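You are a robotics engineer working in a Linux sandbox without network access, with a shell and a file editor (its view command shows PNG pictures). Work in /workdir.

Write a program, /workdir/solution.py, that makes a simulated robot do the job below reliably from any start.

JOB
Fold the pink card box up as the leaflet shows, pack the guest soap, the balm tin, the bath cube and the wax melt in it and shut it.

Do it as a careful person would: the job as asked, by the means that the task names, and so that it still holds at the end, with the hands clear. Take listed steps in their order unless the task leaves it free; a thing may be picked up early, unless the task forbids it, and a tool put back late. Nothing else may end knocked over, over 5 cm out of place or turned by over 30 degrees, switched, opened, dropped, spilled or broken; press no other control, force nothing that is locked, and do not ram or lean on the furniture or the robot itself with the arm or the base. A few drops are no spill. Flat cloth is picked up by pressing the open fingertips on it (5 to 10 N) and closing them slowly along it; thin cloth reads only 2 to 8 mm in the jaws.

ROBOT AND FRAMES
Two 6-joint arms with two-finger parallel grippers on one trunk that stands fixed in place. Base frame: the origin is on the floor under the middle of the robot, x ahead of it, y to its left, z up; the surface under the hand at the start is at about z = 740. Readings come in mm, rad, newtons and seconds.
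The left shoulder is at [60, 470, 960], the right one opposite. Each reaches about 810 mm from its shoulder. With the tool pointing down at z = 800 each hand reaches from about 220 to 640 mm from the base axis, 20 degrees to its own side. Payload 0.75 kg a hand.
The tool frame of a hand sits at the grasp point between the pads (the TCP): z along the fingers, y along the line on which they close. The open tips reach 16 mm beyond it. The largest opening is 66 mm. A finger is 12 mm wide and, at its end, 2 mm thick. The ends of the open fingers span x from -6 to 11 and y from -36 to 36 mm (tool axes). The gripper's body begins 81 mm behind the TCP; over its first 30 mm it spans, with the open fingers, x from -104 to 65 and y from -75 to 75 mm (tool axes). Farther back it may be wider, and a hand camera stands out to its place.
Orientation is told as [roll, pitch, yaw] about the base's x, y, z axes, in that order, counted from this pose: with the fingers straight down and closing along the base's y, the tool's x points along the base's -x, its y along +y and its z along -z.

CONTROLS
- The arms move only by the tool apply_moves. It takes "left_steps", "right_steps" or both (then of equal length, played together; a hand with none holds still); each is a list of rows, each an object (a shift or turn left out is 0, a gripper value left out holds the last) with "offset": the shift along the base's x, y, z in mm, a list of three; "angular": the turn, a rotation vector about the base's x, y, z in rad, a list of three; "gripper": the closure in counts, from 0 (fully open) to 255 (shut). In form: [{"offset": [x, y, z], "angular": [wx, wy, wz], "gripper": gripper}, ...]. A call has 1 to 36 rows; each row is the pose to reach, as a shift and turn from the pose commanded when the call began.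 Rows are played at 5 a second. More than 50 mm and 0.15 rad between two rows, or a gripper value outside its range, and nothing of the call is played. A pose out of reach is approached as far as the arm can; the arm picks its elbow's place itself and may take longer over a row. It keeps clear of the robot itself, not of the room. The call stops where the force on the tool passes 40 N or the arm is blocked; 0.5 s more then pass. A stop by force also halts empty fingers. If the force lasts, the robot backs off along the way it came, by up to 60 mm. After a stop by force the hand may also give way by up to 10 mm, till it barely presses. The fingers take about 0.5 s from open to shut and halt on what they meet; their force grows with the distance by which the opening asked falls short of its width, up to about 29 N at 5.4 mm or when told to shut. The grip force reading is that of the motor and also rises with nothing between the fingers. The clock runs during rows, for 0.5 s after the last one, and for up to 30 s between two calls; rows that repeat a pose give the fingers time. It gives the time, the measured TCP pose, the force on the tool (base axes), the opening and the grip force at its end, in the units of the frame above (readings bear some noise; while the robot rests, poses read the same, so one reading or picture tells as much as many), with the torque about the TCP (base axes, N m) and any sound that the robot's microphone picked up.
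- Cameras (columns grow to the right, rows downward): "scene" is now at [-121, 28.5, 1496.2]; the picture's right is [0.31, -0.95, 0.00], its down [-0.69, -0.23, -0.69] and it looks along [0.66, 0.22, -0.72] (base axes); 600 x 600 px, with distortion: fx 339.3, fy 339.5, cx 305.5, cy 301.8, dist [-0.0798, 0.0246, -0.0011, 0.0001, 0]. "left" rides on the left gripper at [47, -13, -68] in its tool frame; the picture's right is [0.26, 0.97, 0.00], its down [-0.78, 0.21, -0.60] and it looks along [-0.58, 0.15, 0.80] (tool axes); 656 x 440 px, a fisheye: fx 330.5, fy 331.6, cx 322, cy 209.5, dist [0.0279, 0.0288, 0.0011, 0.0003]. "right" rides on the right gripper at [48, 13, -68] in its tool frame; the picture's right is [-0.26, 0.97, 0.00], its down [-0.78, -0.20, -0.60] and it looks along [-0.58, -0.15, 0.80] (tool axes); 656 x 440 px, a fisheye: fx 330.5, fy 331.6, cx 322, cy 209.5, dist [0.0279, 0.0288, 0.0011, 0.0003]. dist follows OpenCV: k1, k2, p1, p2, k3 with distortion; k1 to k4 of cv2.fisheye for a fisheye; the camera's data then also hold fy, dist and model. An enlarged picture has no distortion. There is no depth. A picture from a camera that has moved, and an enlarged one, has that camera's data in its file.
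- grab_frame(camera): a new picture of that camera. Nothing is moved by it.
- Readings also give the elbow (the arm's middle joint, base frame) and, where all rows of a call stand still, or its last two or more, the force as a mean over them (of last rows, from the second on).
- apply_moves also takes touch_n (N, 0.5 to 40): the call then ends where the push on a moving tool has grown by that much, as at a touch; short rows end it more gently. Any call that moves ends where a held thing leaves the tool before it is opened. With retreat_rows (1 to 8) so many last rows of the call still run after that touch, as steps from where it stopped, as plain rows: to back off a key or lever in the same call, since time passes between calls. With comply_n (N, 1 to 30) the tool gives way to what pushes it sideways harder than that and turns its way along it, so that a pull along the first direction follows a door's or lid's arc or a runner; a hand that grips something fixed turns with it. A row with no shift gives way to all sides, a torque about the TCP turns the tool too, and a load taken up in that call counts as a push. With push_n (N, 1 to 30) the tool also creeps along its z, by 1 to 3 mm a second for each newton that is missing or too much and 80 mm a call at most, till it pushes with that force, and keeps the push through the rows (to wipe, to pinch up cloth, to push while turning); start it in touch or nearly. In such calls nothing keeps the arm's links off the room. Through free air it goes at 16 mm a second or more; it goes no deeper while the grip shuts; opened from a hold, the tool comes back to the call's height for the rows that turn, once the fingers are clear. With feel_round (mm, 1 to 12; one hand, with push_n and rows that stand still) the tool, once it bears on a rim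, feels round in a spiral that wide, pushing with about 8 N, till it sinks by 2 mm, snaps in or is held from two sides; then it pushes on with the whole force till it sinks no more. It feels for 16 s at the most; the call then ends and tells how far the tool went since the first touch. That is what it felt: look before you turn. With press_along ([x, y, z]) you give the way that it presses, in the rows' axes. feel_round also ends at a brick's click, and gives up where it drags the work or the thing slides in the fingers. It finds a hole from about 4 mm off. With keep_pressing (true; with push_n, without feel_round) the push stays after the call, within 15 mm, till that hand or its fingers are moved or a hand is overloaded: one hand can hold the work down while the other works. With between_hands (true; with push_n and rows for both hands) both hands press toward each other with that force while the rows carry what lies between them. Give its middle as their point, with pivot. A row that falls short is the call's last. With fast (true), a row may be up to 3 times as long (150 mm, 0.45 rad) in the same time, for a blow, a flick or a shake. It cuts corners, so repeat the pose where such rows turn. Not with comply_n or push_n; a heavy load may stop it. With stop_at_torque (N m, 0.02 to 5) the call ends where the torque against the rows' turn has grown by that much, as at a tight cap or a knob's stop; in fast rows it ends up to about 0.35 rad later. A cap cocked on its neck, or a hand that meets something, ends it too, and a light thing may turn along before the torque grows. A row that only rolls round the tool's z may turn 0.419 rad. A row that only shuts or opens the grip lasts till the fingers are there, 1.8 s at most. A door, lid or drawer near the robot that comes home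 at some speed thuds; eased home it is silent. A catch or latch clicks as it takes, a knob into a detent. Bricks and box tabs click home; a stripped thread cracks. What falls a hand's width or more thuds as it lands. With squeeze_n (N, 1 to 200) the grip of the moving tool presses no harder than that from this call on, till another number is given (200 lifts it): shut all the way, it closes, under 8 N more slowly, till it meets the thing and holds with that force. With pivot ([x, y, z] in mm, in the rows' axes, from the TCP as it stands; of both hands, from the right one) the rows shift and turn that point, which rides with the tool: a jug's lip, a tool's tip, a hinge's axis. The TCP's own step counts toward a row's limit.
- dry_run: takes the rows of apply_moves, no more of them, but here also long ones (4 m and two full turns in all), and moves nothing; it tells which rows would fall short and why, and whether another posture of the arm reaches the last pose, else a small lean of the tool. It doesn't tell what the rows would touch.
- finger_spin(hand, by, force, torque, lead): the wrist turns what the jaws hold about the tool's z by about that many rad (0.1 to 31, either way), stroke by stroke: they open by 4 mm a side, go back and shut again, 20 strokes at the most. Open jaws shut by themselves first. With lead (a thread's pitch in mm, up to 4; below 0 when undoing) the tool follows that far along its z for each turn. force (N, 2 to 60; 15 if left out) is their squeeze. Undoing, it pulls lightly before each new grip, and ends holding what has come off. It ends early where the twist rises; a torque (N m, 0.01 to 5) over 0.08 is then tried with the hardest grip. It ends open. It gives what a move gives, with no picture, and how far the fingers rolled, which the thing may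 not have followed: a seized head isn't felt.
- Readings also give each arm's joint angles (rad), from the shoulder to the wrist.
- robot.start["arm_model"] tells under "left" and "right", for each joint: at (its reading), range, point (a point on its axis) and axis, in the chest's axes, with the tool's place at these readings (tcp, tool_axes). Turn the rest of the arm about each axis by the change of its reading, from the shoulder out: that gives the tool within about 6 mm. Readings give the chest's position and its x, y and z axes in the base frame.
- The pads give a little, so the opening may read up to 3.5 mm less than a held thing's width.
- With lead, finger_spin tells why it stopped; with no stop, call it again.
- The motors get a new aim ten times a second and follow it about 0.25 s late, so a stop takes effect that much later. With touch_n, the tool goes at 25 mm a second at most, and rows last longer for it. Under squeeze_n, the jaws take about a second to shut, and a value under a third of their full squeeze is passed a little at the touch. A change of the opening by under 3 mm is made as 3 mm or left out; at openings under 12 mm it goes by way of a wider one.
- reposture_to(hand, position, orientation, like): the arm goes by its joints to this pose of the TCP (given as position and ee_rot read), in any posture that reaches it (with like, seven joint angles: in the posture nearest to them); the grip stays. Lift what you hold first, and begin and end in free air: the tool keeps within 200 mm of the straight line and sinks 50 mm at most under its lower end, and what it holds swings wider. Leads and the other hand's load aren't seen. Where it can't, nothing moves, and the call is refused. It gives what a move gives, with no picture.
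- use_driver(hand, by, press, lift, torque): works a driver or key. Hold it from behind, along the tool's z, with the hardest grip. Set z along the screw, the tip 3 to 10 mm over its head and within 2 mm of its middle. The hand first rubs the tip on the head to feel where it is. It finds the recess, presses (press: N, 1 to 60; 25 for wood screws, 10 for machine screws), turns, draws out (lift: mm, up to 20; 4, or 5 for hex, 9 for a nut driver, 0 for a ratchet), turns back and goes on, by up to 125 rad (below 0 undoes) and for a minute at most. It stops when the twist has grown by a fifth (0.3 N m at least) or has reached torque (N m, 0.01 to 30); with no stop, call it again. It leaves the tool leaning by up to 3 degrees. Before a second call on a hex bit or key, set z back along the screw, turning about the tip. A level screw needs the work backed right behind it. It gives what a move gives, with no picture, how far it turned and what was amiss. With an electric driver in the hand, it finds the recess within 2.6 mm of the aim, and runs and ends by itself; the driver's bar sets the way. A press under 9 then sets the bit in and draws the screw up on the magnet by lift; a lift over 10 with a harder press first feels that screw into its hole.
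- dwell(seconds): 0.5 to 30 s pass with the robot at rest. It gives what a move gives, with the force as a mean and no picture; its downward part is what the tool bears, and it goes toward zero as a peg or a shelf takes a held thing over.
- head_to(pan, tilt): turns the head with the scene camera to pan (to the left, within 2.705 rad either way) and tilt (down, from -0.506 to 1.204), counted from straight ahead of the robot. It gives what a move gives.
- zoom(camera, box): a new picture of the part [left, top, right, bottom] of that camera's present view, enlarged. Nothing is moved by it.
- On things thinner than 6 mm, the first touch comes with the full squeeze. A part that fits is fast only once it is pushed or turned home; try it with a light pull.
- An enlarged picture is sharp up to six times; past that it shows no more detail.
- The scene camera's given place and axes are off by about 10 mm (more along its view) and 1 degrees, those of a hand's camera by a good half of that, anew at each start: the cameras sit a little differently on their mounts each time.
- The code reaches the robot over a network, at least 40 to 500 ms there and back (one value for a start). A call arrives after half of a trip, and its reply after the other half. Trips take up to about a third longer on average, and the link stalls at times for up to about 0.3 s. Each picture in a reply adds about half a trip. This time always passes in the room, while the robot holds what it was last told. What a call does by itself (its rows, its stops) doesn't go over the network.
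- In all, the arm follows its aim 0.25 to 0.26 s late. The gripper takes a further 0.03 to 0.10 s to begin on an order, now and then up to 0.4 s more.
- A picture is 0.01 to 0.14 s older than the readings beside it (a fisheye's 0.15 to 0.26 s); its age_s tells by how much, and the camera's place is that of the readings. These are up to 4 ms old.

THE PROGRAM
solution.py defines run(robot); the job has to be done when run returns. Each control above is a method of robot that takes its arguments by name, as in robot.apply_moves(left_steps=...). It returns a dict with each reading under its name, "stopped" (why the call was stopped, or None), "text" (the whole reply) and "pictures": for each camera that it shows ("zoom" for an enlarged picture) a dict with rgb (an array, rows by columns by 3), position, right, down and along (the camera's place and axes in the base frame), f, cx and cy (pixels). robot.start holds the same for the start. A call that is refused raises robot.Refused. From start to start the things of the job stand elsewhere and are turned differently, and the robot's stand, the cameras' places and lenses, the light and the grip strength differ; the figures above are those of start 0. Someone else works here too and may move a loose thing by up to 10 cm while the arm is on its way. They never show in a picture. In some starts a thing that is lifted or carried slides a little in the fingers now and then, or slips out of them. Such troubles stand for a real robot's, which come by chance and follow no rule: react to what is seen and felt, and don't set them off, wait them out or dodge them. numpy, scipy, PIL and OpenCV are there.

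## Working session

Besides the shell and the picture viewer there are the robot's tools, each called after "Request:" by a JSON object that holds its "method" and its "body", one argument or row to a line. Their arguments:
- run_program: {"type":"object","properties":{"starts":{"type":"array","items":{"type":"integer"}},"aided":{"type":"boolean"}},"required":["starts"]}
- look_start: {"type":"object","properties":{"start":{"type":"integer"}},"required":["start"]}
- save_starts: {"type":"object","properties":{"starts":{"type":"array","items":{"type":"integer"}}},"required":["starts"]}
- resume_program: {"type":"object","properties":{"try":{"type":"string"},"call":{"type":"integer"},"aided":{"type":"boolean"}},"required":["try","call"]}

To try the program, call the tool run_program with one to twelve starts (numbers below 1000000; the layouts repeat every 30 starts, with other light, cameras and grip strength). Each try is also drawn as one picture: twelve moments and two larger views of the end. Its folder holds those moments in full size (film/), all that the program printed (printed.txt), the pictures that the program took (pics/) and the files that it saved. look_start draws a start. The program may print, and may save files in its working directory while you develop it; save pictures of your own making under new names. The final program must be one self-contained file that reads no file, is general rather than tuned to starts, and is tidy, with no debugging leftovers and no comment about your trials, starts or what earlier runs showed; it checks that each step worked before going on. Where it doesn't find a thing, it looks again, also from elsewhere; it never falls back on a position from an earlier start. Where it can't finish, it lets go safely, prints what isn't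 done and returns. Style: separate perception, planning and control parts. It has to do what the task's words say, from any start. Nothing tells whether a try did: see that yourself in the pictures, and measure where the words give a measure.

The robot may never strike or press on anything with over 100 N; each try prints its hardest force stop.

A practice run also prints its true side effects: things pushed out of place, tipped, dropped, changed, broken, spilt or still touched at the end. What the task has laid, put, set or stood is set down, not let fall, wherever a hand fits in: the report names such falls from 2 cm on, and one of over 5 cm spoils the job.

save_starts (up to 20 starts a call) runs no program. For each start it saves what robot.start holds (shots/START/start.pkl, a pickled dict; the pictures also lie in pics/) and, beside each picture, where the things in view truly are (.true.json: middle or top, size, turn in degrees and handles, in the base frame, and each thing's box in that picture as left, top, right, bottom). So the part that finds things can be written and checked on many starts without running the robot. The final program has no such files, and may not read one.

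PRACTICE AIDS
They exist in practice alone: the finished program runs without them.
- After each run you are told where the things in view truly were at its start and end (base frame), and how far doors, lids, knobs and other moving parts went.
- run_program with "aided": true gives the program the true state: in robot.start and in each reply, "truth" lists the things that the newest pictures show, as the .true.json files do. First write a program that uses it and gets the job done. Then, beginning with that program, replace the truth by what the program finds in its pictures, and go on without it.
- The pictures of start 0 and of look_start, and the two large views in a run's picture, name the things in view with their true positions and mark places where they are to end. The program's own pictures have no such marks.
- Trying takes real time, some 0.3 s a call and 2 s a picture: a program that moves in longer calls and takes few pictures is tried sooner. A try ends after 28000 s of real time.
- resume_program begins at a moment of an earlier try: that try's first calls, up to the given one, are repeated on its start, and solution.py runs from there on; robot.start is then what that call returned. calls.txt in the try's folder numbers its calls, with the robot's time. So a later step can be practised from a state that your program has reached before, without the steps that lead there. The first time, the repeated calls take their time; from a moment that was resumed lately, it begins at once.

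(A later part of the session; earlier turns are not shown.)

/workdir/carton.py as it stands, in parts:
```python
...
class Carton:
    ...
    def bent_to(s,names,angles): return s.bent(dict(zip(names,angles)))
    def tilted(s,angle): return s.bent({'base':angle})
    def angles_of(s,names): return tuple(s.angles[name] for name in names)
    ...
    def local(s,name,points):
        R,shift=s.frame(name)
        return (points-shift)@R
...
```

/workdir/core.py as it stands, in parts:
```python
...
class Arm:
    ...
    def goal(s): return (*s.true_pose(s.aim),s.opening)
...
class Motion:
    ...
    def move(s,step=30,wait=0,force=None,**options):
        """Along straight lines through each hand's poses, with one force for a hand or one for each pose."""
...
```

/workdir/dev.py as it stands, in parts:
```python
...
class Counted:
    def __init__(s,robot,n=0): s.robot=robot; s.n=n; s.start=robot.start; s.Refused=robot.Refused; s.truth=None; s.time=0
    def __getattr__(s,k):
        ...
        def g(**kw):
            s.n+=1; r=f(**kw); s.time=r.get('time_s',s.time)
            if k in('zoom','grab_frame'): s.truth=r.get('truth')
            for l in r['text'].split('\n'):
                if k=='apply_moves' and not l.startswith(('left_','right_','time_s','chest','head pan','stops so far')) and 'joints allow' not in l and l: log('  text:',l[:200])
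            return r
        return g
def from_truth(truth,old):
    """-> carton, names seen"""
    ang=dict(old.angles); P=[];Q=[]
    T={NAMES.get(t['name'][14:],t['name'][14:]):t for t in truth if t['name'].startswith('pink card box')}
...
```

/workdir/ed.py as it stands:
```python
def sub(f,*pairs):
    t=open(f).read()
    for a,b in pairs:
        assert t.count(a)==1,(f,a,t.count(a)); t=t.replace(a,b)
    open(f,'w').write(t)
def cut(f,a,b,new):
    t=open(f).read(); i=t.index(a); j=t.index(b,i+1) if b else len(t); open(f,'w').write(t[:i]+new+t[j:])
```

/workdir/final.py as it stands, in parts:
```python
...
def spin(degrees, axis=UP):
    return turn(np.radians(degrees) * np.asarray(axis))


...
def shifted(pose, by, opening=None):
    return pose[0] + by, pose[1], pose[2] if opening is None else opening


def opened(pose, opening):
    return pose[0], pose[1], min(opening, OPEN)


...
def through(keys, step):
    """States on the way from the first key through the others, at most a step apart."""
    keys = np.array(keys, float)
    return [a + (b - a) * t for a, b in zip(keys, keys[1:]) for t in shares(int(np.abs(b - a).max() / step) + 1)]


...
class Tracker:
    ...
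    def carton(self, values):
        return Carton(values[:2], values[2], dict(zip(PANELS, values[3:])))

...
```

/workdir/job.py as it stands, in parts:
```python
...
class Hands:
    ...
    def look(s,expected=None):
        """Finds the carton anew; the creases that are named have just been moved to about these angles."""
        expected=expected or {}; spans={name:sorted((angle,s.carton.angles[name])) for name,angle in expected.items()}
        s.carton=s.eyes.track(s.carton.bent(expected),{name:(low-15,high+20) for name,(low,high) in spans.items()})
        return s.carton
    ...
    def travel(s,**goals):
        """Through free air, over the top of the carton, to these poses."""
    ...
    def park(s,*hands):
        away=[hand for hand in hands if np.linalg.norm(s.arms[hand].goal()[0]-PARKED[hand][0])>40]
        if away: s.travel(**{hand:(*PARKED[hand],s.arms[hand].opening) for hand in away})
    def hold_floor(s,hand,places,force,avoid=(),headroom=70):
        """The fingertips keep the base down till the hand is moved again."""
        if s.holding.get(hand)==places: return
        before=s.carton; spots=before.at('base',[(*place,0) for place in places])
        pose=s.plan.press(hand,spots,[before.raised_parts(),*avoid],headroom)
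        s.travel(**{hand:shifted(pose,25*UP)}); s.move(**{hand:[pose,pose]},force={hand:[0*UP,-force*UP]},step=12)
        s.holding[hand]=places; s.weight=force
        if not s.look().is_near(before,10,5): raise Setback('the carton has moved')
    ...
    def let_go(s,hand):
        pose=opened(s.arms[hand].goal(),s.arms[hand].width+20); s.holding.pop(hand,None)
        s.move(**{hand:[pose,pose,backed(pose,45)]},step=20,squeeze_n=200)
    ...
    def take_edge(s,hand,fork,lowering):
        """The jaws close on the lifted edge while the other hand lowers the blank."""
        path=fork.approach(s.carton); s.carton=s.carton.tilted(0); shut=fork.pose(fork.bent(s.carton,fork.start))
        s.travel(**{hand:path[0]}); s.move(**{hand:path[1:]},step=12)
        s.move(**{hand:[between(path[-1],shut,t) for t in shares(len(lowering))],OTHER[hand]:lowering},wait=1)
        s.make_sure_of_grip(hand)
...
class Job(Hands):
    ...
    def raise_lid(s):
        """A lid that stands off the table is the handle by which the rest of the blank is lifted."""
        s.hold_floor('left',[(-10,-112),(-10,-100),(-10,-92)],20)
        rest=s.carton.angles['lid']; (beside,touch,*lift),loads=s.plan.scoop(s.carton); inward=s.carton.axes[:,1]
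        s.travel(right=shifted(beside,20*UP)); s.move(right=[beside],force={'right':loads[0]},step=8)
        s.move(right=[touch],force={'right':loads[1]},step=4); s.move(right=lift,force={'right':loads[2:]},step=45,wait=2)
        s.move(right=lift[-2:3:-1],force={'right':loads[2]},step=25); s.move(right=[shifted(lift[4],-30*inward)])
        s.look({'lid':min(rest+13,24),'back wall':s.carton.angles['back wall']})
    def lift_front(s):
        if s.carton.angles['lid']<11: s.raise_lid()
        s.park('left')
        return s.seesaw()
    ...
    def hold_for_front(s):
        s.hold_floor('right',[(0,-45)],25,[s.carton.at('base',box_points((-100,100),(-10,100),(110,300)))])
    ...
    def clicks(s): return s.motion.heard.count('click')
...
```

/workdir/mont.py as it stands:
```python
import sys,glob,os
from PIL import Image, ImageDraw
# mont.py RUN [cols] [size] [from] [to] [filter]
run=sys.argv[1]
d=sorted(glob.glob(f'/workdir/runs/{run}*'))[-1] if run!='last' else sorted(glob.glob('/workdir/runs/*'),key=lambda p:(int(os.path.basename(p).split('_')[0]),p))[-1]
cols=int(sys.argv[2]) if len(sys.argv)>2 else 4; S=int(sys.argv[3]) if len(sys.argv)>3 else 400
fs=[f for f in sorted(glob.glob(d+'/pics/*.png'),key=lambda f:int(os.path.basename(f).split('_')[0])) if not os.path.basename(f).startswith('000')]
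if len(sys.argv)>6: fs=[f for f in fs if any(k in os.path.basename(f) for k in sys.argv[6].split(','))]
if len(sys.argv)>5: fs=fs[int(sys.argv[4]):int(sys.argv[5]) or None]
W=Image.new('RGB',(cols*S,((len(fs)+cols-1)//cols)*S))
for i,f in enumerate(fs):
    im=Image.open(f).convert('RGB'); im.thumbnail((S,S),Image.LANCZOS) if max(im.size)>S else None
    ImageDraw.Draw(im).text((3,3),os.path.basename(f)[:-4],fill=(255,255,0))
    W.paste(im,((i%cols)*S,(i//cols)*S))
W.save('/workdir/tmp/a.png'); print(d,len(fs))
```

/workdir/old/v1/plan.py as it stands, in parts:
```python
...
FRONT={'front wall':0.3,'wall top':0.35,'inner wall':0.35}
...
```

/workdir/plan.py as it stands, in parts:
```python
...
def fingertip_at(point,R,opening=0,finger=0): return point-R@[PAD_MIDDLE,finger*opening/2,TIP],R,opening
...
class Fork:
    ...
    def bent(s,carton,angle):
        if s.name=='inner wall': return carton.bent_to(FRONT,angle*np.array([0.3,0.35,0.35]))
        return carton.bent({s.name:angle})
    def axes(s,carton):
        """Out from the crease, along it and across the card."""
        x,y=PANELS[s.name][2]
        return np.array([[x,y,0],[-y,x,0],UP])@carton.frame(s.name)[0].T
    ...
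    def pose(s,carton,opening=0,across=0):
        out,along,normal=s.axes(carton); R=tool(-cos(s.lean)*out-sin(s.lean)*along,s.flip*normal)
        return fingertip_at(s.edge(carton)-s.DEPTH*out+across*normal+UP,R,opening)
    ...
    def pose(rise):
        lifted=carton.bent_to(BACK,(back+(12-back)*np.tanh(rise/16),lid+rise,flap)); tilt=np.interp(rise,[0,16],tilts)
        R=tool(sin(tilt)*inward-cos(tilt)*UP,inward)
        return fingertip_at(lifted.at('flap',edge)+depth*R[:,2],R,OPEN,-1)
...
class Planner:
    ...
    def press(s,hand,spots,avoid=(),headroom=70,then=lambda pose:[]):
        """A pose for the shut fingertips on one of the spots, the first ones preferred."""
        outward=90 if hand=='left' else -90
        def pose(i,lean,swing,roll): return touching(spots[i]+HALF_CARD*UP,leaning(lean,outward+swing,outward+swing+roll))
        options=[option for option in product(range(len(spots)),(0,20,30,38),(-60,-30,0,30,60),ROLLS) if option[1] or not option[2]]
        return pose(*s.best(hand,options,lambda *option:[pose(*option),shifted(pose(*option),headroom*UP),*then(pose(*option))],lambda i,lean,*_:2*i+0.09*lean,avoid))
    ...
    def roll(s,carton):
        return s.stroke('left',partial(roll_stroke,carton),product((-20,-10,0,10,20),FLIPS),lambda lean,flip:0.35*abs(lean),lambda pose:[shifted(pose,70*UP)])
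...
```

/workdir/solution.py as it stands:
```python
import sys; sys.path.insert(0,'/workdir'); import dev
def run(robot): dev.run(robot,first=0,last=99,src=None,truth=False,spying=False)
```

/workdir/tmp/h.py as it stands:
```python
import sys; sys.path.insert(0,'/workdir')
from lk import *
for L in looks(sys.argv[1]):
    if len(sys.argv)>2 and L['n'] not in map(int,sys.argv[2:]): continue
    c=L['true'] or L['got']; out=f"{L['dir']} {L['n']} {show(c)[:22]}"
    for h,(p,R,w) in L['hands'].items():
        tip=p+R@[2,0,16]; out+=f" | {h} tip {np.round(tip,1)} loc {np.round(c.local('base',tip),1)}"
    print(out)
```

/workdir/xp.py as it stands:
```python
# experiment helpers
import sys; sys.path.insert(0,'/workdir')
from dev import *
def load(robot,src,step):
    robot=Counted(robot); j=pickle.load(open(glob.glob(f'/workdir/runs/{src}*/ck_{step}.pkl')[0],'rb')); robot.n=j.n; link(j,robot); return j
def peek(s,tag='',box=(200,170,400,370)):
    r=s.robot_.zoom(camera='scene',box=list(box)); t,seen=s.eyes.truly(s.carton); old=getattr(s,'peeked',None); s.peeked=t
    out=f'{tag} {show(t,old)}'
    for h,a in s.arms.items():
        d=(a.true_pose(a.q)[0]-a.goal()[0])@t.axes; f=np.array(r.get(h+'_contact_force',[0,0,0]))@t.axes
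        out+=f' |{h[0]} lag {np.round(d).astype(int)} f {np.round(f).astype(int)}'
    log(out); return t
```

```bash
cd /workdir && python3 lk.py 076_start39 3 520 156 160 172 179 191 196; sed -n 156,182p runs/076_start39/calls.txt | tr '\n' ';'; python3 tmp/h.py 076_start39 156 160 172 179;  python3 tmp/h.py 076_start121 134 139 147
```

```text
156 383.4 s zoom;157 387.4 s apply_moves;158 388.6 s apply_moves;159 390.6 s apply_moves;160 390.7 s zoom;161 394.4 s apply_moves;162 395.6 s apply_moves;163 397.5 s apply_moves;164 400.2 s apply_moves;165 401.2 s apply_moves;166 402.6 s apply_moves;167 404.0 s apply_moves;168 405.5 s apply_moves;169 406.9 s apply_moves;170 408.7 s apply_moves;171 410.3 s apply_moves;172 410.4 s zoom;173 412.6 s apply_moves;174 414.2 s apply_moves;175 415.8 s apply_moves;176 419.2 s apply_moves;177 420.8 s apply_moves;178 424.1 s apply_moves;179 424.1 s zoom;180 435.0 s apply_moves;181 436.6 s apply_moves;182 438.8 s apply_moves;076_start39 156 (398,-22,32.3) F=23 T= | left tip [333.5 105.1 832.3] loc [ 12.9 141.9  90.9] | right tip [423.3 -61.7 744.6] loc [ -0.2 -47.    3.2]
076_start39 160 (398,-22,32.3) F=56 T= | left tip [338.7  77.8 798.8] loc [  2.8 116.   57.4] | right tip [423.4 -61.7 744.5] loc [ -0.1 -47.1   3.1]
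076_start39 172 (398,-19,32.1) F=90 T= | left tip [359.6  45.5 809.5] loc [ 1.3 75.1 68.1] | right tip [422.9 -59.2 744.8] loc [ -0.6 -47.2   3.4]
076_start39 179 (394,-15,32.9) F=90 T= | left tip [320.7 425.3 941.8] loc [177.7 409.2 200.4] | right tip [ 332.5 -442.5  926.1] loc [-284.3 -325.4  184.7]
076_start121 134 (372,-35,29.4) F=23 T= | left tip [311.7  96.8 832.7] loc [ 12.5 144.1  91.3] | right tip [395.3 -75.6 742.6] loc [  0.6 -47.2   1.2]
076_start121 139 (372,-35,29.4) F=58 T= | left tip [316.1  69.4 796.3] loc [  2.7 117.9  54.9] | right tip [395.3 -75.7 742.6] loc [  0.5 -47.4   1.2]
076_start121 147 (372,-35,29.4) F=90 T= | left tip [334.6  35.5 811.4] loc [ 2.2 79.4 70. ] | right tip [395.3 -75.9 743. ] loc [  0.5 -47.4   1.6]
```

View /workdir/tmp/a.png

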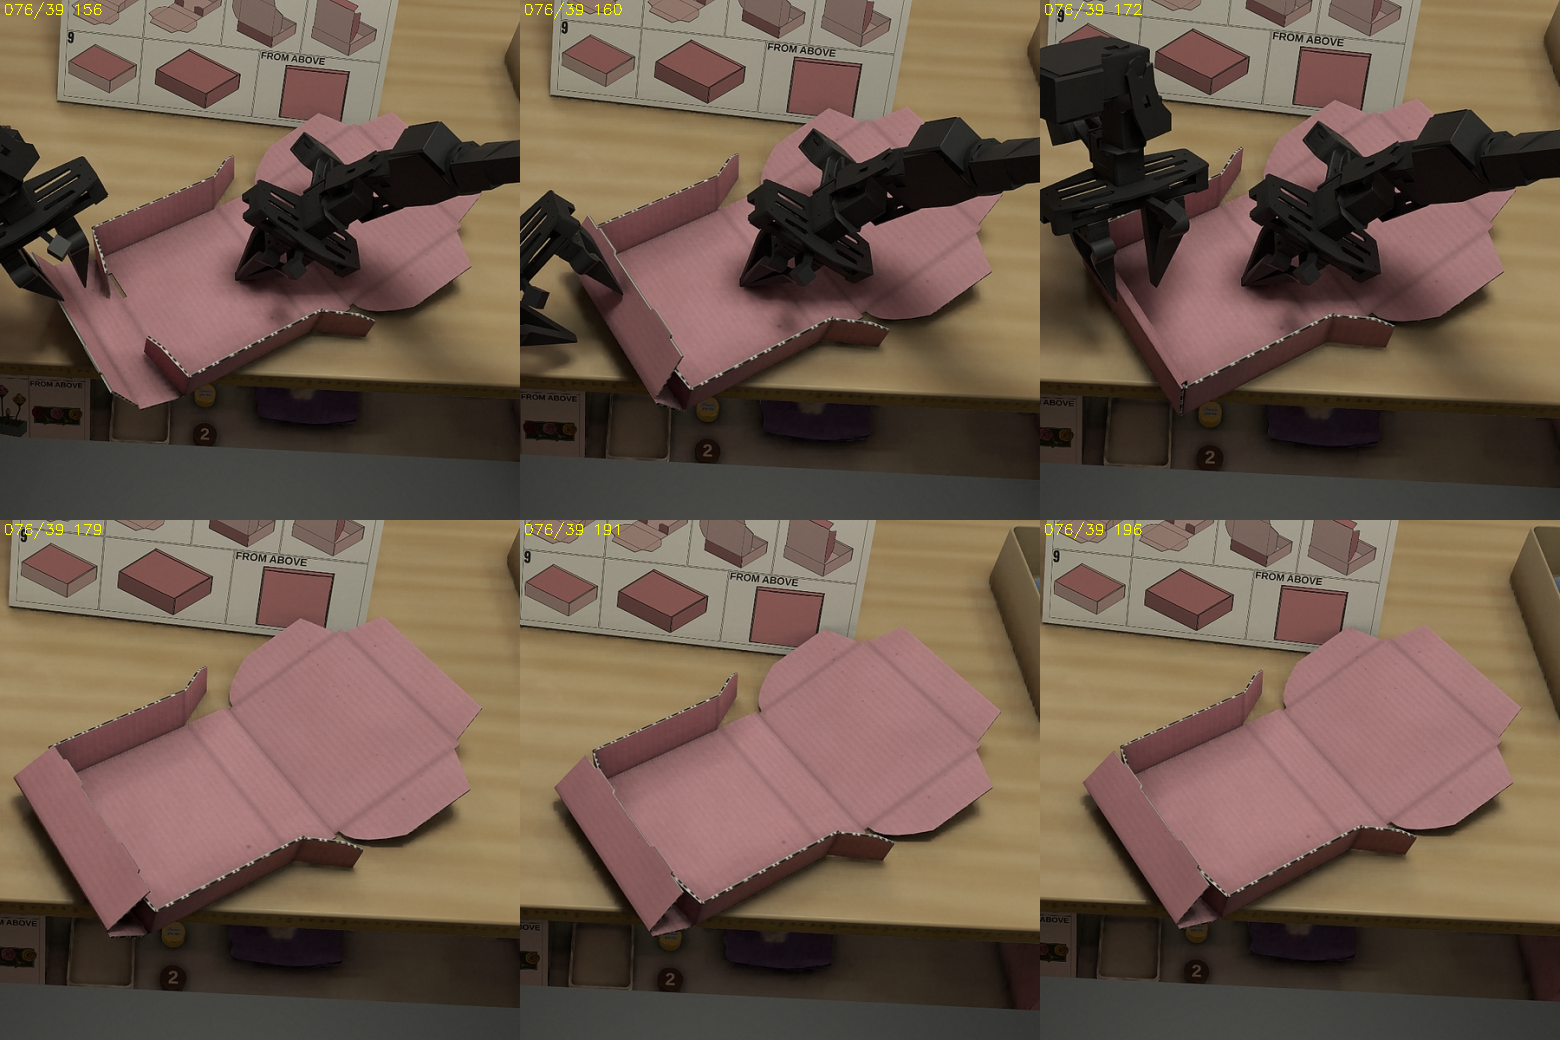

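```bash
cd /workdir && cat > ex1.py <<'E'
from xp import *
def run(robot):
    s=load(robot,'076_start39',9)
    s.hold_for_front(); path,loads=s.plan.roll(s.carton); arm=s.arms['left']; s.motion.heard=''
    s.travel(left=path[0]); s.move(left=path[1:3],force={'left':loads[:2]},step=12); peek(s,'k1')
    for i in range(3,len(path)-4,2):
        s.move(left=path[i:i+2],force={'left':loads[i-1:i+1]},step=12); peek(s,f'k{(i+1)//2}')
    s.move(left=path[-4:-2],force={'left':loads[-4:-2]},step=6,wait=1); peek(s,'k6')
    s.move(left=path[-2:],right=[s.arms['right'].goal()],force={'left':loads[-2:],'right':-10*UP},step=6,wait=2); peek(s,'k7 %.1f'%arm.width)
    for _ in range(4):
        s.move(left=[opened(path[-1],arm.width+3),opened(path[-1],0)],force={'left':loads[-1]},wait=2); peek(s,'shut %.1f'%arm.width)
        if arm.width<10.5: break
    ahead=s.carton.axes[:,1]; pose=shifted(path[-1],1.5*ahead,0)
    def T(tag):
        t=peek(s,tag+' w%.1f '%arm.width+s.motion.heard); log('      ',np.round(t.angles_of([*FRONT,*CORNERS]),1))
    s.move(left=[pose],force={'left':-8*UP},wait=1,squeeze_n=9); T('sq9')
    s.move(left=[shifted(pose,-3*UP)],force={'left':-22*UP},wait=3); T('push22')
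    s.move(left=[shifted(pose,-3*UP)],force={'left':-22*UP+4*ahead},wait=3); T('push22 fwd4')
    s.move(left=[shifted(pose,-3*UP)],force={'left':-22*UP-4*ahead},wait=3); T('push22 back4')
    s.move(left=[shifted(pose,-3*UP)],force={'left':-26*UP},wait=3,squeeze_n=15); T('push26 sq15')
    s.move(left=[shifted(pose,-3*UP)],force={'left':-26*UP},wait=3,squeeze_n=4); T('push26 sq4')
    s.move(left=[opened(pose,40),opened(pose,40),shifted(pose,60*UP,40)],squeeze_n=200); T('open')
    s.carton=s.carton.bent(LOCKED).bent_to(CORNERS,[90]*4); c=s.look()
    top=s.plan.press('left',[c.at('base',[0,78,52])],[],30)
    log(np.round(c.axes.T@top[1],2))
    s.travel(left=shifted(top,15*UP))
    for f in (10,20,27,33):
        s.move(left=[top],force={'left':-f*UP},step=5,wait=2); T(f'top {f}')
    s.move(left=[shifted(top,20*UP)]); T('off')
E
echo "import sys; sys.path.insert(0,'/workdir'); from ex1 import run" > solution.py
```

```text
(no output)
```

Request:
{"method": "resume_program", "body": {
  "try": "076_start39",
  "call": 156,
  "aided": true
}}

```text
start 39: the program crashed; ended at 399 s after 15 calls; force stops 1, the hardest at 40 N; side effects: treat box is still touched; treat box front is still touched; treat box inner is still touched; picture: runs/077_start39/film.png
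truly, at the start (base frame, mm): pink card box middle [462.0, -11.0, 741.0], turned -174.0 degrees; guest soap middle [384.0, 289.0, 757.0], turned -83.0 degrees; pink card box inside top [462.0, -13.0, 743.0], turned -174.0 degrees; balm tin middle [453.0, 271.0, 755.0], turned -87.0 degrees; bath cube middle [517.0, 305.0, 758.0], turned -94.0 degrees; wax melt middle [586.0, 289.0, 755.0], turned -81.0 degrees; pink card box right side middle [340.0, -23.0, 741.0], turned to 0.0 degrees (shut 90.0, open 0.0); pink card box right back ear middle [352.0, -130.0, 741.0], turned to 0.0 degrees (shut 90.0, open 0.0); pink card box right front ear middle [330.0, 84.0, 741.0], turned to -0.0 degrees (shut 90.0, open 0.0); pink card box back wall middle [473.0, -118.0, 741.0], turned to -0.0 degrees (shut 90.0, open 0.0); pink card box front wall middle [451.0, 96.0, 741.0], turned to -0.0 degrees (shut 90.0, open 0.0); pink card box wall top middle [448.0, 125.0, 741.0], turned to -0.0 degrees (shut 90.0, open 0.0); pink card box right lid wing middle [373.0, -234.0, 741.0], turned to 0.0 degrees (shut 90.0, open 0.0); treat tray middle [485.0, 279.0, 745.0], turned -87.0 degrees; pink card box inner wall middle [445.0, 153.0, 741.0], turned to -0.0 degrees (shut 90.0, open 0.0); pink card box lid middle [483.0, -219.0, 741.0], turned to 0.0 degrees (shut 90.0, open 0.0)
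truly, at the end (base frame, mm): pink card box middle [396.0, -26.0, 742.0], turned -148.0 degrees; guest soap middle [384.0, 289.0, 757.0], turned -83.0 degrees; pink card box inside top [397.0, -27.0, 743.0], turned -148.0 degrees; balm tin middle [453.0, 271.0, 755.0], turned -87.0 degrees; bath cube middle [517.0, 305.0, 758.0], turned -94.0 degrees; wax melt middle [586.0, 289.0, 755.0], turned -81.0 degrees; pink card box front wall middle [353.0, 43.0, 768.0], turned to 90.5 degrees (shut 90.0, open 0.0); pink card box inner wall middle [357.0, 38.0, 770.0], turned to 110.9 degrees (shut 90.0, open 0.0); pink card box wall top middle [355.0, 40.0, 794.0], turned to 69.1 degrees (shut 90.0, open 0.0); pink card box back wall middle [453.0, -117.0, 741.0], turned to 0.3 degrees (shut 90.0, open 0.0); pink card box left front ear middle [413.0, 76.0, 769.0], turned to 90.0 degrees (shut 90.0, open 0.0); pink card box right front ear middle [297.0, 5.0, 769.0], turned to 90.0 degrees (shut 90.0, open 0.0); pink card box right side middle [314.0, -77.0, 767.0], turned to 88.3 degrees (shut 90.0, open 0.0); pink card box left side middle [479.0, 25.0, 767.0], turned to 88.3 degrees (shut 90.0, open 0.0); pink card box right back ear middle [353.0, -172.0, 766.0], turned to -34.3 degrees (shut 90.0, open 0.0); pink card box left back ear middle [546.0, -53.0, 766.0], turned to -33.3 degrees (shut 90.0, open 0.0)
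truly, parts that move: pink card box right side turns from 90 (shut) to 0 (open) degrees: 0 at the start, 0 to 160.7 on the way, 88.3 at the end; pink card box right back ear turns from 90 (shut) to 0 (open) degrees: 0 at the start, -76.4 to 1.7 on the way, -34.3 at the end; pink card box right front ear turns from 90 (shut) to 0 (open) degrees: -0 at the start, -76.4 to 150 on the way, 90 at the end; pink card box back wall turns from 90 (shut) to 0 (open) degrees: -0 at the start, -2.7 to 12.6 on the way, 0.3 at the end; pink card box front wall turns from 90 (shut) to 0 (open) degrees: -0 at the start, -0 to 91.6 on the way, 90.5 at the end; pink card box wall top turns from 90 (shut) to 0 (open) degrees: -0 at the start, -0.1 to 71.3 on the way, 69.1 at the end; pink card box right lid wing turns from 90 (shut) to 0 (open) degrees: 0 at the start, 0 to 0.2 on the way, 0.2 at the end; pink card box inner wall turns from 90 (shut) to 0 (open) degrees: -0 at the start, -0 to 110.9 on the way, 110.9 at the end
Traceback (most recent call last):
  File "/workdir/ex1.py", line 9, in run
    s.move(left=path[-2:],right=[s.arms['right'].goal()],force={'left':loads[-2:],'right':-10*UP},step=6,wait=2); peek(s,'k7 %.1f'%arm.width)
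    ~~~~~~^^^^^^^^^^^^^^^^^^^^^^^^^^^^^^^^^^^^^^^^^^^^^^^^^^^^^^^^^^^^^^^^^^^^^^^^^^^^^^^^^^^^^^^^^^^^^^^^^^^^^^
  File "/workdir/core.py", line 116, in move
    s.play({hand:track+track[-1:]*wait for hand,track in tracks.items()},**options)
    ~~~~~~^^^^^^^^^^^^^^^^^^^^^^^^^^^^^^^^^^^^^^^^^^^^^^^^^^^^^^^^^^^^^^^^^^^^^^^^^
  File "/workdir/core.py", line 141, in play
    raise Setback(reply['stopped'] or 'a pose was out of reach')
geo.Setback: stopped in row 3 (right hand): the force on the tool passed its limit at 40 N (the readings are from after the stop); the commanded pose is now the measured one
```

```bash
cd /workdir; cat runs/077_start39/log.txt | cut -c1-200; cat runs/077_start39/calls.txt | tail -16 | tr '\n' ';'; python3 mont.py 2>/dev/null | head; ls runs/077_start39/pics | tail
```

```text
  plan left (-20, 1) margin 30
k1 (398,-22,32.3) F=56 T=55 I=10 L=18 fs=82 ffe=82 fbe=-33 ns=82 nfe=82 nbe=-34 |l lag [ 2  1 -2] f [0 0 0] |r lag [0 0 0] f [0 0 0]
k2 (398,-22,32.3) F=83 T=64 ffe=93 nfe=92 |l lag [ 2  2 -4] f [0 0 0] |r lag [0 0 0] f [0 0 0]
k3 (398,-22,32.3) F=92 T=58 I=33 ffe=104 nfe=103 |l lag [2 1 2] f [0 0 0] |r lag [0 0 0] f [0 0 0]
k4 (398,-22,32.3) F=88 T=61 I=60 ffe=91 nfe=91 |l lag [ 2  0 -2] f [0 0 0] |r lag [0 0 0] f [0 0 0]
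k5 (398,-22,32.3) T=71 I=68 |l lag [ 2  0 -4] f [0 0 0] |r lag [0 0 0] f [0 0 0]
k6 (398,-21,32.4) I=88 |l lag [ 1  3 -9] f [0 0 0] |r lag [0 1 1] f [0 0 0]
  text: stopped in row 3 (right hand): the force on the tool passed its limit at 40 N (the readings are from after the stop); the commanded pose is now the measured one
156 383.4 s zoom;157 386.6 s apply_moves;158 387.8 s apply_moves;159 389.8 s apply_moves;160 389.9 s zoom;161 391.4 s apply_moves;162 391.5 s zoom;163 393.0 s apply_moves;164 393.1 s zoom;165 395.1 s apply_moves;166 395.2 s zoom;167 396.2 s apply_moves;168 396.3 s zoom;169 397.6 s apply_moves;170 397.7 s zoom;171 398.8 s apply_moves;199_zoom.json
199_zoom.png
201_zoom.json
201_zoom.png
203_zoom.json
203_zoom.png
205_zoom.json
205_zoom.png
207_zoom.json
207_zoom.png
```

```bash
cd /workdir && cat > tmp/e.py <<'E'
import sys; sys.path.insert(0,'/workdir')
from ed import *
sub('dev.py',("            if k in('zoom','grab_frame'): s.truth=r.get('truth')\n","""            if k in('zoom','grab_frame'): s.truth=r.get('truth')
            if k=='apply_moves' and 'left_contact_force' in r:
                s.forces={h:np.array(r[h+'_contact_force']) for h in HANDS}
                for h,f_ in s.forces.items():
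                    size=np.linalg.norm(f_)
                    if size>31 and abs(size-s.high.get(h,0))>2: log(f'  F{s.n}{h[0]}={size:.0f}'); s.high[h]=size
                    if size<25: s.high[h]=0
"""),("s.truth=None; s.time=0","s.truth=None; s.time=0; s.high={}; s.forces={}"))
sub('xp.py',("np.array(r.get(h+'_contact_force',[0,0,0]))@t.axes","s.robot_.forces.get(h,np.zeros(3))@t.axes"))
E
python3 tmp/e.py; cat > ex1.py <<'E'
from xp import *
def run(robot):
    s=load(robot,'076_start39',8); arm=s.arms['left']
    def T(tag):
        t=peek(s,tag+' w%.1f '%arm.width+s.motion.heard); log('      ',np.round(t.angles_of([*FRONT,*CORNERS]),1))
    s.raise_lid()
    lowering=s.lift_front(); keys=[(16,18,18),(10,80,14),(2,100,12),(62,36,6),(32,44,4)]
    fork=s.plan.fork('left',s.carton,'inner wall',[0],[52],100,[s.carton.tilted(0).bent_to(FRONT,key) for key in keys[2:4]])
    s.take_edge('left',fork,lowering); s.carton=s.carton.bent_to(FRONT,keys[0]).bent({'lid':18,'back wall':0})
    s.hold_for_front()
    push=-12*s.carton.axes@[0,cos(20),sin(20)]
    s.move(left=[fork.pose(s.carton)],force={'left':push},wait=1); T('k0')
    for a,b,f in zip(keys,keys[1:],(push,s.carton.axes@[0,-8,-8],0*UP,0*UP)):
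        s.move(left=[fork.pose(s.carton.bent_to(FRONT,state)) for state in through([a,b],12)],force={'left':f},step=15,wait=1); T(str(b))
    s.let_go('left'); s.look(dict(zip(FRONT,(26,42,10))))
    path,loads=s.plan.roll(s.carton);  s.motion.heard=''
    s.move(right=[s.arms['right'].goal()],force={'right':-18*UP})
    s.travel(left=path[0]); s.move(left=path[1:3],force={'left':loads[:2]},step=12); peek(s,'k1')
    for i in range(3,len(path)-4,2):
        s.move(left=path[i:i+2],force={'left':loads[i-1:i+1]},step=12); peek(s,f'k{(i+1)//2}')
    s.move(left=path[-4:-2],force={'left':loads[-4:-2]},step=6,wait=1); peek(s,'k6')
    s.move(left=path[-2:],right=[s.arms['right'].goal()],force={'left':loads[-2:],'right':-8*UP},step=6,wait=2); T('k7')
    for _ in range(4):
        s.move(left=[opened(path[-1],arm.width+3),opened(path[-1],0)],force={'left':loads[-1]},wait=2); T('shut')
        if arm.width<10.5: break
    ahead=s.carton.axes[:,1]; pose=shifted(path[-1],1.5*ahead,0)
    s.move(left=[pose],force={'left':-8*UP},wait=1,squeeze_n=9); T('sq9')
    s.move(left=[shifted(pose,-3*UP)],force={'left':-22*UP},wait=3); T('push22')
    s.move(left=[opened(pose,40),opened(pose,40),shifted(pose,60*UP,40)],squeeze_n=200); T('open')
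E
```

```text
(no output)
```

Request:
{"method": "resume_program", "body": {
  "try": "076_start39",
  "call": 116,
  "aided": true
}}

```text
start 39: the program crashed; ended at 301 s after 3 calls; force stops 1, the hardest at 44 N; side effects: treat box is still touched; picture: runs/078_start39/film.png
truly, at the start (base frame, mm): pink card box middle [462.0, -11.0, 741.0], turned -174.0 degrees; guest soap middle [384.0, 289.0, 757.0], turned -83.0 degrees; pink card box inside top [462.0, -13.0, 743.0], turned -174.0 degrees; balm tin middle [453.0, 271.0, 755.0], turned -87.0 degrees; bath cube middle [517.0, 305.0, 758.0], turned -94.0 degrees; wax melt middle [586.0, 289.0, 755.0], turned -81.0 degrees; pink card box right side middle [340.0, -23.0, 741.0], turned to 0.0 degrees (shut 90.0, open 0.0); pink card box right back ear middle [352.0, -130.0, 741.0], turned to 0.0 degrees (shut 90.0, open 0.0); pink card box right front ear middle [330.0, 84.0, 741.0], turned to -0.0 degrees (shut 90.0, open 0.0); pink card box back wall middle [473.0, -118.0, 741.0], turned to -0.0 degrees (shut 90.0, open 0.0); pink card box front wall middle [451.0, 96.0, 741.0], turned to -0.0 degrees (shut 90.0, open 0.0); pink card box wall top middle [448.0, 125.0, 741.0], turned to -0.0 degrees (shut 90.0, open 0.0); pink card box right lid wing middle [373.0, -234.0, 741.0], turned to 0.0 degrees (shut 90.0, open 0.0); treat tray middle [485.0, 279.0, 745.0], turned -87.0 degrees; pink card box inner wall middle [445.0, 153.0, 741.0], turned to -0.0 degrees (shut 90.0, open 0.0); pink card box lid middle [483.0, -219.0, 741.0], turned to 0.0 degrees (shut 90.0, open 0.0)
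truly, at the end (base frame, mm): pink card box middle [400.0, -30.0, 741.0], turned -147.0 degrees; guest soap middle [384.0, 289.0, 757.0], turned -83.0 degrees; pink card box inside top [401.0, -31.0, 743.0], turned -147.0 degrees; balm tin middle [453.0, 271.0, 755.0], turned -87.0 degrees; bath cube middle [517.0, 305.0, 758.0], turned -94.0 degrees; wax melt middle [586.0, 289.0, 755.0], turned -81.0 degrees; pink card box back wall middle [458.0, -120.0, 741.0], turned to 0.0 degrees (shut 90.0, open 0.0); pink card box right side middle [316.0, -84.0, 767.0], turned to 82.3 degrees (shut 90.0, open 0.0); pink card box right back ear middle [357.0, -178.0, 764.0], turned to -36.2 degrees (shut 90.0, open 0.0); pink card box left side middle [484.0, 25.0, 767.0], turned to 82.1 degrees (shut 90.0, open 0.0); pink card box left back ear middle [553.0, -52.0, 764.0], turned to -35.2 degrees (shut 90.0, open 0.0); pink card box lid middle [512.0, -203.0, 763.0], turned to 15.9 degrees (shut 90.0, open 0.0); pink card box right front ear middle [294.0, 3.0, 771.0], turned to 77.2 degrees (shut 90.0, open 0.0); pink card box left front ear middle [414.0, 81.0, 771.0], turned to 76.9 degrees (shut 90.0, open 0.0); pink card box front wall middle [341.0, 60.0, 742.0], turned to 0.0 degrees (shut 90.0, open 0.0); pink card box right lid wing middle [420.0, -266.0, 763.0], turned to 0.2 degrees (shut 90.0, open 0.0)
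truly, parts that move: pink card box right side turns from 90 (shut) to 0 (open) degrees: 0 at the start, 0 to 160.7 on the way, 82.3 at the end; pink card box right back ear turns from 90 (shut) to 0 (open) degrees: 0 at the start, -76.4 to 1.7 on the way, -36.2 at the end; pink card box right front ear turns from 90 (shut) to 0 (open) degrees: -0 at the start, -76.4 to 150 on the way, 77.2 at the end; pink card box back wall turns from 90 (shut) to 0 (open) degrees: -0 at the start, -2.7 to 12.6 on the way, 0 at the end; pink card box front wall turns from 90 (shut) to 0 (open) degrees: -0 at the start, -0 to 0.6 on the way, 0 at the end; pink card box wall top turns from 90 (shut) to 0 (open) degrees: -0 at the start, -0.1 to -0 on the way, -0 at the end; pink card box right lid wing turns from 90 (shut) to 0 (open) degrees: 0 at the start, 0 to 0.2 on the way, 0.2 at the end; pink card box inner wall turns from 90 (shut) to 0 (open) degrees: -0 at the start, -0 to 0.1 on the way, 0.1 at the end
Traceback (most recent call last):
  File "/workdir/ex1.py", line 6, in run
    s.raise_lid()
    ~~~~~~~~~~~^^
  File "/workdir/job.py", line 134, in raise_lid
    s.hold_floor('left',[(-10,-112),(-10,-100),(-10,-92)],20)
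    ~~~~~~~~~~~~^^^^^^^^^^^^^^^^^^^^^^^^^^^^^^^^^^^^^^^^^^^^^
  File "/workdir/job.py", line 36, in hold_floor
    s.travel(**{hand:shifted(pose,25*UP)}); s.move(**{hand:[pose,pose]},force={hand:[0*UP,-force*UP]},step=12)
    ~~~~~~~~^^^^^^^^^^^^^^^^^^^^^^^^^^^^^^
  File "/workdir/job.py", line 27, in travel
    if sinking: s.move(**sinking)
                ~~~~~~^^^^^^^^^^^
  File "/workdir/core.py", line 116, in move
    s.play({hand:track+track[-1:]*wait for hand,track in tracks.items()},**options)
    ~~~~~~^^^^^^^^^^^^^^^^^^^^^^^^^^^^^^^^^^^^^^^^^^^^^^^^^^^^^^^^^^^^^^^^^^^^^^^^^
  File "/workdir/core.py", line 141, in play
    raise Setback(reply['stopped'] or 'a pose was out of reach')
geo.Setback: stopped in row 5 (left hand): the force on the tool passed its limit at 44 N (the readings are from after the stop) (hand on the other arm); the commanded pose is now the measured one
```

```bash
cd /workdir && cat > tmp/e.py <<'E'
import sys; sys.path.insert(0,'/workdir')
from ed import *
sub('job.py',("        s.hold_floor('left',[(-10,-112),(-10,-100),(-10,-92)],20)\n","        if 'right' in s.holding: s.park('right')\n        s.hold_floor('left',[(-10,-112),(-10,-100),(-10,-92)],20)\n"))
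E
python3 tmp/e.py
```

```text
(no output)
```

Request:
{"method": "resume_program", "body": {
  "try": "076_start39",
  "call": 116,
  "aided": true
}}

```text
start 39: the program crashed; ended at 386 s after 63 calls; force stops 1, the hardest at 48 N; side effects: treat box is still touched; treat box front is still touched; treat box inner is still touched; picture: runs/079_start39/film.png
truly, at the start (base frame, mm): pink card box middle [462.0, -11.0, 741.0], turned -174.0 degrees; guest soap middle [384.0, 289.0, 757.0], turned -83.0 degrees; pink card box inside top [462.0, -13.0, 743.0], turned -174.0 degrees; balm tin middle [453.0, 271.0, 755.0], turned -87.0 degrees; bath cube middle [517.0, 305.0, 758.0], turned -94.0 degrees; wax melt middle [586.0, 289.0, 755.0], turned -81.0 degrees; pink card box right side middle [340.0, -23.0, 741.0], turned to 0.0 degrees (shut 90.0, open 0.0); pink card box right back ear middle [352.0, -130.0, 741.0], turned to 0.0 degrees (shut 90.0, open 0.0); pink card box right front ear middle [330.0, 84.0, 741.0], turned to -0.0 degrees (shut 90.0, open 0.0); pink card box back wall middle [473.0, -118.0, 741.0], turned to -0.0 degrees (shut 90.0, open 0.0); pink card box front wall middle [451.0, 96.0, 741.0], turned to -0.0 degrees (shut 90.0, open 0.0); pink card box wall top middle [448.0, 125.0, 741.0], turned to -0.0 degrees (shut 90.0, open 0.0); pink card box right lid wing middle [373.0, -234.0, 741.0], turned to 0.0 degrees (shut 90.0, open 0.0); treat tray middle [485.0, 279.0, 745.0], turned -87.0 degrees; pink card box inner wall middle [445.0, 153.0, 741.0], turned to -0.0 degrees (shut 90.0, open 0.0); pink card box lid middle [483.0, -219.0, 741.0], turned to 0.0 degrees (shut 90.0, open 0.0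)
truly, at the end (base frame, mm): pink card box middle [397.0, -25.0, 741.0], turned -146.0 degrees; guest soap middle [384.0, 289.0, 757.0], turned -83.0 degrees; pink card box inside top [398.0, -27.0, 743.0], turned -146.0 degrees; balm tin middle [453.0, 271.0, 755.0], turned -87.0 degrees; bath cube middle [517.0, 305.0, 758.0], turned -94.0 degrees; wax melt middle [586.0, 289.0, 755.0], turned -81.0 degrees; pink card box wall top middle [352.0, 39.0, 796.0], turned to 10.8 degrees (shut 90.0, open 0.0); pink card box front wall middle [351.0, 41.0, 767.0], turned to 92.7 degrees (shut 90.0, open 0.0); pink card box inner wall middle [356.0, 34.0, 824.0], turned to -1.7 degrees (shut 90.0, open 0.0); pink card box back wall middle [457.0, -114.0, 741.0], turned to 0.0 degrees (shut 90.0, open 0.0); pink card box left front ear middle [418.0, 72.0, 771.0], turned to 110.1 degrees (shut 90.0, open 0.0); pink card box right front ear middle [298.0, -11.0, 771.0], turned to 111.6 degrees (shut 90.0, open 0.0); pink card box right side middle [314.0, -82.0, 767.0], turned to 81.8 degrees (shut 90.0, open 0.0); pink card box left side middle [479.0, 31.0, 767.0], turned to 81.5 degrees (shut 90.0, open 0.0); pink card box right back ear middle [359.0, -175.0, 764.0], turned to -34.2 degrees (shut 90.0, open 0.0); pink card box left back ear middle [550.0, -44.0, 764.0], turned to -32.6 degrees (shut 90.0, open 0.0)
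truly, parts that move: pink card box right side turns from 90 (shut) to 0 (open) degrees: 0 at the start, 0 to 89 on the way, 81.8 at the end; pink card box right back ear turns from 90 (shut) to 0 (open) degrees: 0 at the start, -36.2 to 0 on the way, -34.2 at the end; pink card box right front ear turns from 90 (shut) to 0 (open) degrees: -0 at the start, -0 to 113.4 on the way, 111.6 at the end; pink card box back wall turns from 90 (shut) to 0 (open) degrees: -0 at the start, -2.6 to 8.9 on the way, 0 at the end; pink card box front wall turns from 90 (shut) to 0 (open) degrees: -0 at the start, -0 to 92.7 on the way, 92.7 at the end; pink card box wall top turns from 90 (shut) to 0 (open) degrees: -0 at the start, -0 to 93.2 on the way, 10.8 at the end; pink card box right lid wing turns from 90 (shut) to 0 (open) degrees: 0 at the start, 0 to 0.2 on the way, 0.2 at the end; pink card box inner wall turns from 90 (shut) to 0 (open) degrees: -0 at the start, -2 to 16.2 on the way, -1.7 at the end
Traceback (most recent call last):
  File "/workdir/ex1.py", line 28, in run
    s.move(left=[shifted(pose,-3*UP)],force={'left':-22*UP},wait=3); T('push22')
    ~~~~~~^^^^^^^^^^^^^^^^^^^^^^^^^^^^^^^^^^^^^^^^^^^^^^^^^^^^^^^^^
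  File "/workdir/core.py", line 116, in move
    s.play({hand:track+track[-1:]*wait for hand,track in tracks.items()},**options)
    ~~~~~~^^^^^^^^^^^^^^^^^^^^^^^^^^^^^^^^^^^^^^^^^^^^^^^^^^^^^^^^^^^^^^^^^^^^^^^^^
  File "/workdir/core.py", line 141, in play
    raise Setback(reply['stopped'] or 'a pose was out of reach')
geo.Setback: stopped in row 3 (left hand): the force on the tool passed its limit at 48 N (the readings are from after the stop); the commanded pose is now the measured one
```

```bash
cd /workdir; cat runs/079_start39/log.txt | cut -c1-170
```

```text
  plan left (2, 38, 30, 180) margin 22
    121 (400,-27,33.5)   
  plan right (30,) margin 30
    128 (401,-28,33.5) L=27  
  plan right (0, 0, 0, 0) margin 30
    134 (399,-24,33.4) tilt=9 L=9  
  plan left (0, 52, -14, -1) margin 30
    grip left 3.8 lag 2.2
  plan right (0, 38, 0, 90) margin 22
    141 (399,-21,33.8) tilt=0 F=15 T=17 I=17 L=20  
k0 w2.9  (398,-21,34.0) F=21 T=13 I=13 L=18 fs=83 ffe=76 fbe=-33 ns=83 nfe=77 nbe=-34 |l lag [ 0 -3  1] f [0 2 5] |r lag [1 0 1] f [-7 -1 28]
       [20.9 13.4 12.8 83.4 83.2 76.7 76.4]
(10, 80, 14) w1.8  (398,-21,34.1) T=67 |l lag [ 1 -2  2] f [-1 23  6] |r lag [1 0 0] f [-8 -2 29]
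       [22.6 67.1 13.9 83.4 83.2 76.7 76.4]
(2, 100, 12) w1.8  (398,-21,34.1) F=9 T=93 |l lag [ 1  2 -3] f [-2 22  5] |r lag [1 0 0] f [-7 -1 30]
       [ 8.6 93.2 12.8 83.4 83.2 76.7 76.4]
(62, 36, 6) w1.8  (398,-21,34.0) F=57 T=42 I=6 ffe=82 nfe=82 |l lag [  1   4 -11] f [  0   0 -10] |r lag [1 0 0] f [-8 -1 28]
       [57.2 42.4  5.5 81.8 81.5 82.5 82.3]
(32, 44, 4) w2.0  (398,-21,34.1) F=34 T=38 ffe=77 nfe=77 |l lag [ 1 -2 -5] f [  2 -19 -12] |r lag [1 1 1] f [-6 -1 29]
       [34.4 37.5  6.1 82.6 82.3 77.3 77. ]
    153 (399,-20,33.9) F=27 T=48 I=9 ERR T+7 q0.90
  plan left (-20, 1) margin 30
k1 (398,-21,34.0) F=41 T=75 I=10 |l lag [ 1  0 -1] f [-1  9  4] |r lag [1 1 0] f [-3 -2 19]
k2 (398,-21,34.1) F=64 T=85 ffe=92 nfe=91 |l lag [ 1  4 -5] f [-1 10  5] |r lag [1 1 0] f [-2 -1 18]
k3 (398,-21,34.1) F=81 fs=89 ffe=114 ns=89 nfe=113 |l lag [ 1 -1  0] f [-2  9  7] |r lag [1 1 0] f [-1 -2 19]
k4 (398,-21,34.1) F=68 T=48 I=5 fs=84 ffe=86 ns=84 nfe=86 |l lag [ 1  6 -8] f [-1 15  2] |r lag [1 1 0] f [-3 -1 20]
k5 (398,-21,34.1) F=77 |l lag [ 1  5 -5] f [-2 16  6] |r lag [1 1 0] f [-1 -2 17]
k6 (398,-21,34.1) T=60 I=9 |l lag [ 1  6 -6] f [-2 14  8] |r lag [1 1 0] f [-1  0 19]
k7 w29.5  (399,-21,34.5) F=75 T=58 |l lag [2 6 1] f [ 1 -2  3] |r lag [2 0 0] f [ 3 -2 10]
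       [75.2 57.5 10.  83.1 82.9 87.  86.9]
shut w28.1  (399,-21,34.4) I=8 |l lag [1 5 3] f [ 1 -2  5] |r lag [2 0 0] f [ 2 -1  9]
       [76.7 55.9  7.5 82.9 82.6 87.2 87.1]
shut w25.4  (399,-21,34.5) T=51 |l lag [1 5 6] f [0 7 6] |r lag [2 0 1] f [1 0 9]
       [78.3 50.9  7.2 82.7 82.4 87.4 87.4]
shut w2.5  (400,-22,34.9) F=92 T=12 I=-2 ffe=105 nfe=105 |l lag [ 1  2 20] f [ 2  2 13] |r lag [ 3 -1  1] f [ 0 -1  8]
       [ 92.1  11.9  -2.   82.1  81.8 105.2 104.6]
sq9 w3.2  (400,-22,34.8)  |l lag [ 1  0 20] f [ 0 10 23] |r lag [ 3 -1  1] f [ 0 -1  8]
       [ 92.1  11.6  -1.9  82.1  81.8 105.4 104.6]
  text: stopped in row 3 (left hand): the force on the tool passed its limit at 48 N (the readings are from after the stop); the commanded pose is now the measured one
```

```bash
cd /workdir && cat > ex1.py <<'E'
from xp import *
def run(robot):
    s=load(robot,'076_start39',9); arm=s.arms['left']
    def T(tag):
        t=peek(s,tag+' w%.1f '%arm.width+s.motion.heard); log('      ',np.round(t.angles_of([*FRONT,*CORNERS]),1))
    path,loads=s.plan.roll(s.carton);  s.motion.heard=''
    s.move(right=[s.arms['right'].goal()],force={'right':-18*UP})
    s.travel(left=path[0]); s.move(left=path[1:3],force={'left':loads[:2]},step=12)
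    s.move(left=path[3:-4],force={'left':loads[2:-4]},step=12)
    s.move(left=path[-4:-2],force={'left':loads[-4:-2]},step=6,wait=1); peek(s,'k6')
    s.move(right=[s.arms['right'].goal()],force={'right':-10*UP}); peek(s,'eased')
    try:
        s.move(left=path[-2:-1],force={'left':loads[-2:-1]},step=6); T('k6.5')
        s.move(left=path[-1:],force={'left':loads[-1:]},step=6,wait=2); T('k7')
    except Setback as e: T('stopped')
    for _ in range(4):
        s.move(left=[opened(path[-1],arm.width+3),opened(path[-1],0)],force={'left':loads[-1]},wait=2); T('shut')
        if arm.width<10.5: break
    X,ahead=s.carton.axes.T[:2]; pose=shifted(path[-1],1.5*ahead,0); tip=pose[0]+pose[1]@[2,0,16]; log('tip',s.carton.local('base',tip),np.round(s.carton.axes.T@pose[1],2))
    def tilted(a,w=0): return fingertip_at(tip,spin(-(a+8),X)@pose[1],w)
    log(np.round(s.carton.axes.T@tilted(6)[1],2))
    for lo,sq in ((-6,200),(-12,200),(-12,18)):
        s.move(left=[tilted(-8,14),tilted(6,14),tilted(6,14)],squeeze_n=sq); T('open6')
        s.move(left=[tilted(6)],wait=3); T('shut6')
        s.move(left=[tilted(0)],force={'left':-10*UP},wait=1); T('0')
        s.move(left=[tilted(lo)],force={'left':-10*UP},wait=2); T(str(lo))
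        if s.clicks(): break
    s.move(left=[opened(pose,40),opened(pose,40),shifted(pose,60*UP,40)],squeeze_n=200); T('open')
    if s.clicks(): return
    s.carton=s.carton.bent(LOCKED).bent_to(CORNERS,[90]*4); c=s.look()
    top=s.plan.press('left',[c.at('base',[0,77,52])],[],30)
    log(np.round(c.axes.T@top[1],2))
    s.travel(left=shifted(top,15*UP))
    for f in (10,20,27,33):
        s.move(left=[top],force={'left':-f*UP},step=5,wait=2); T(f'top {f}')
    s.move(left=[shifted(top,20*UP)]); T('off')
E
```

```text
(no output)
```

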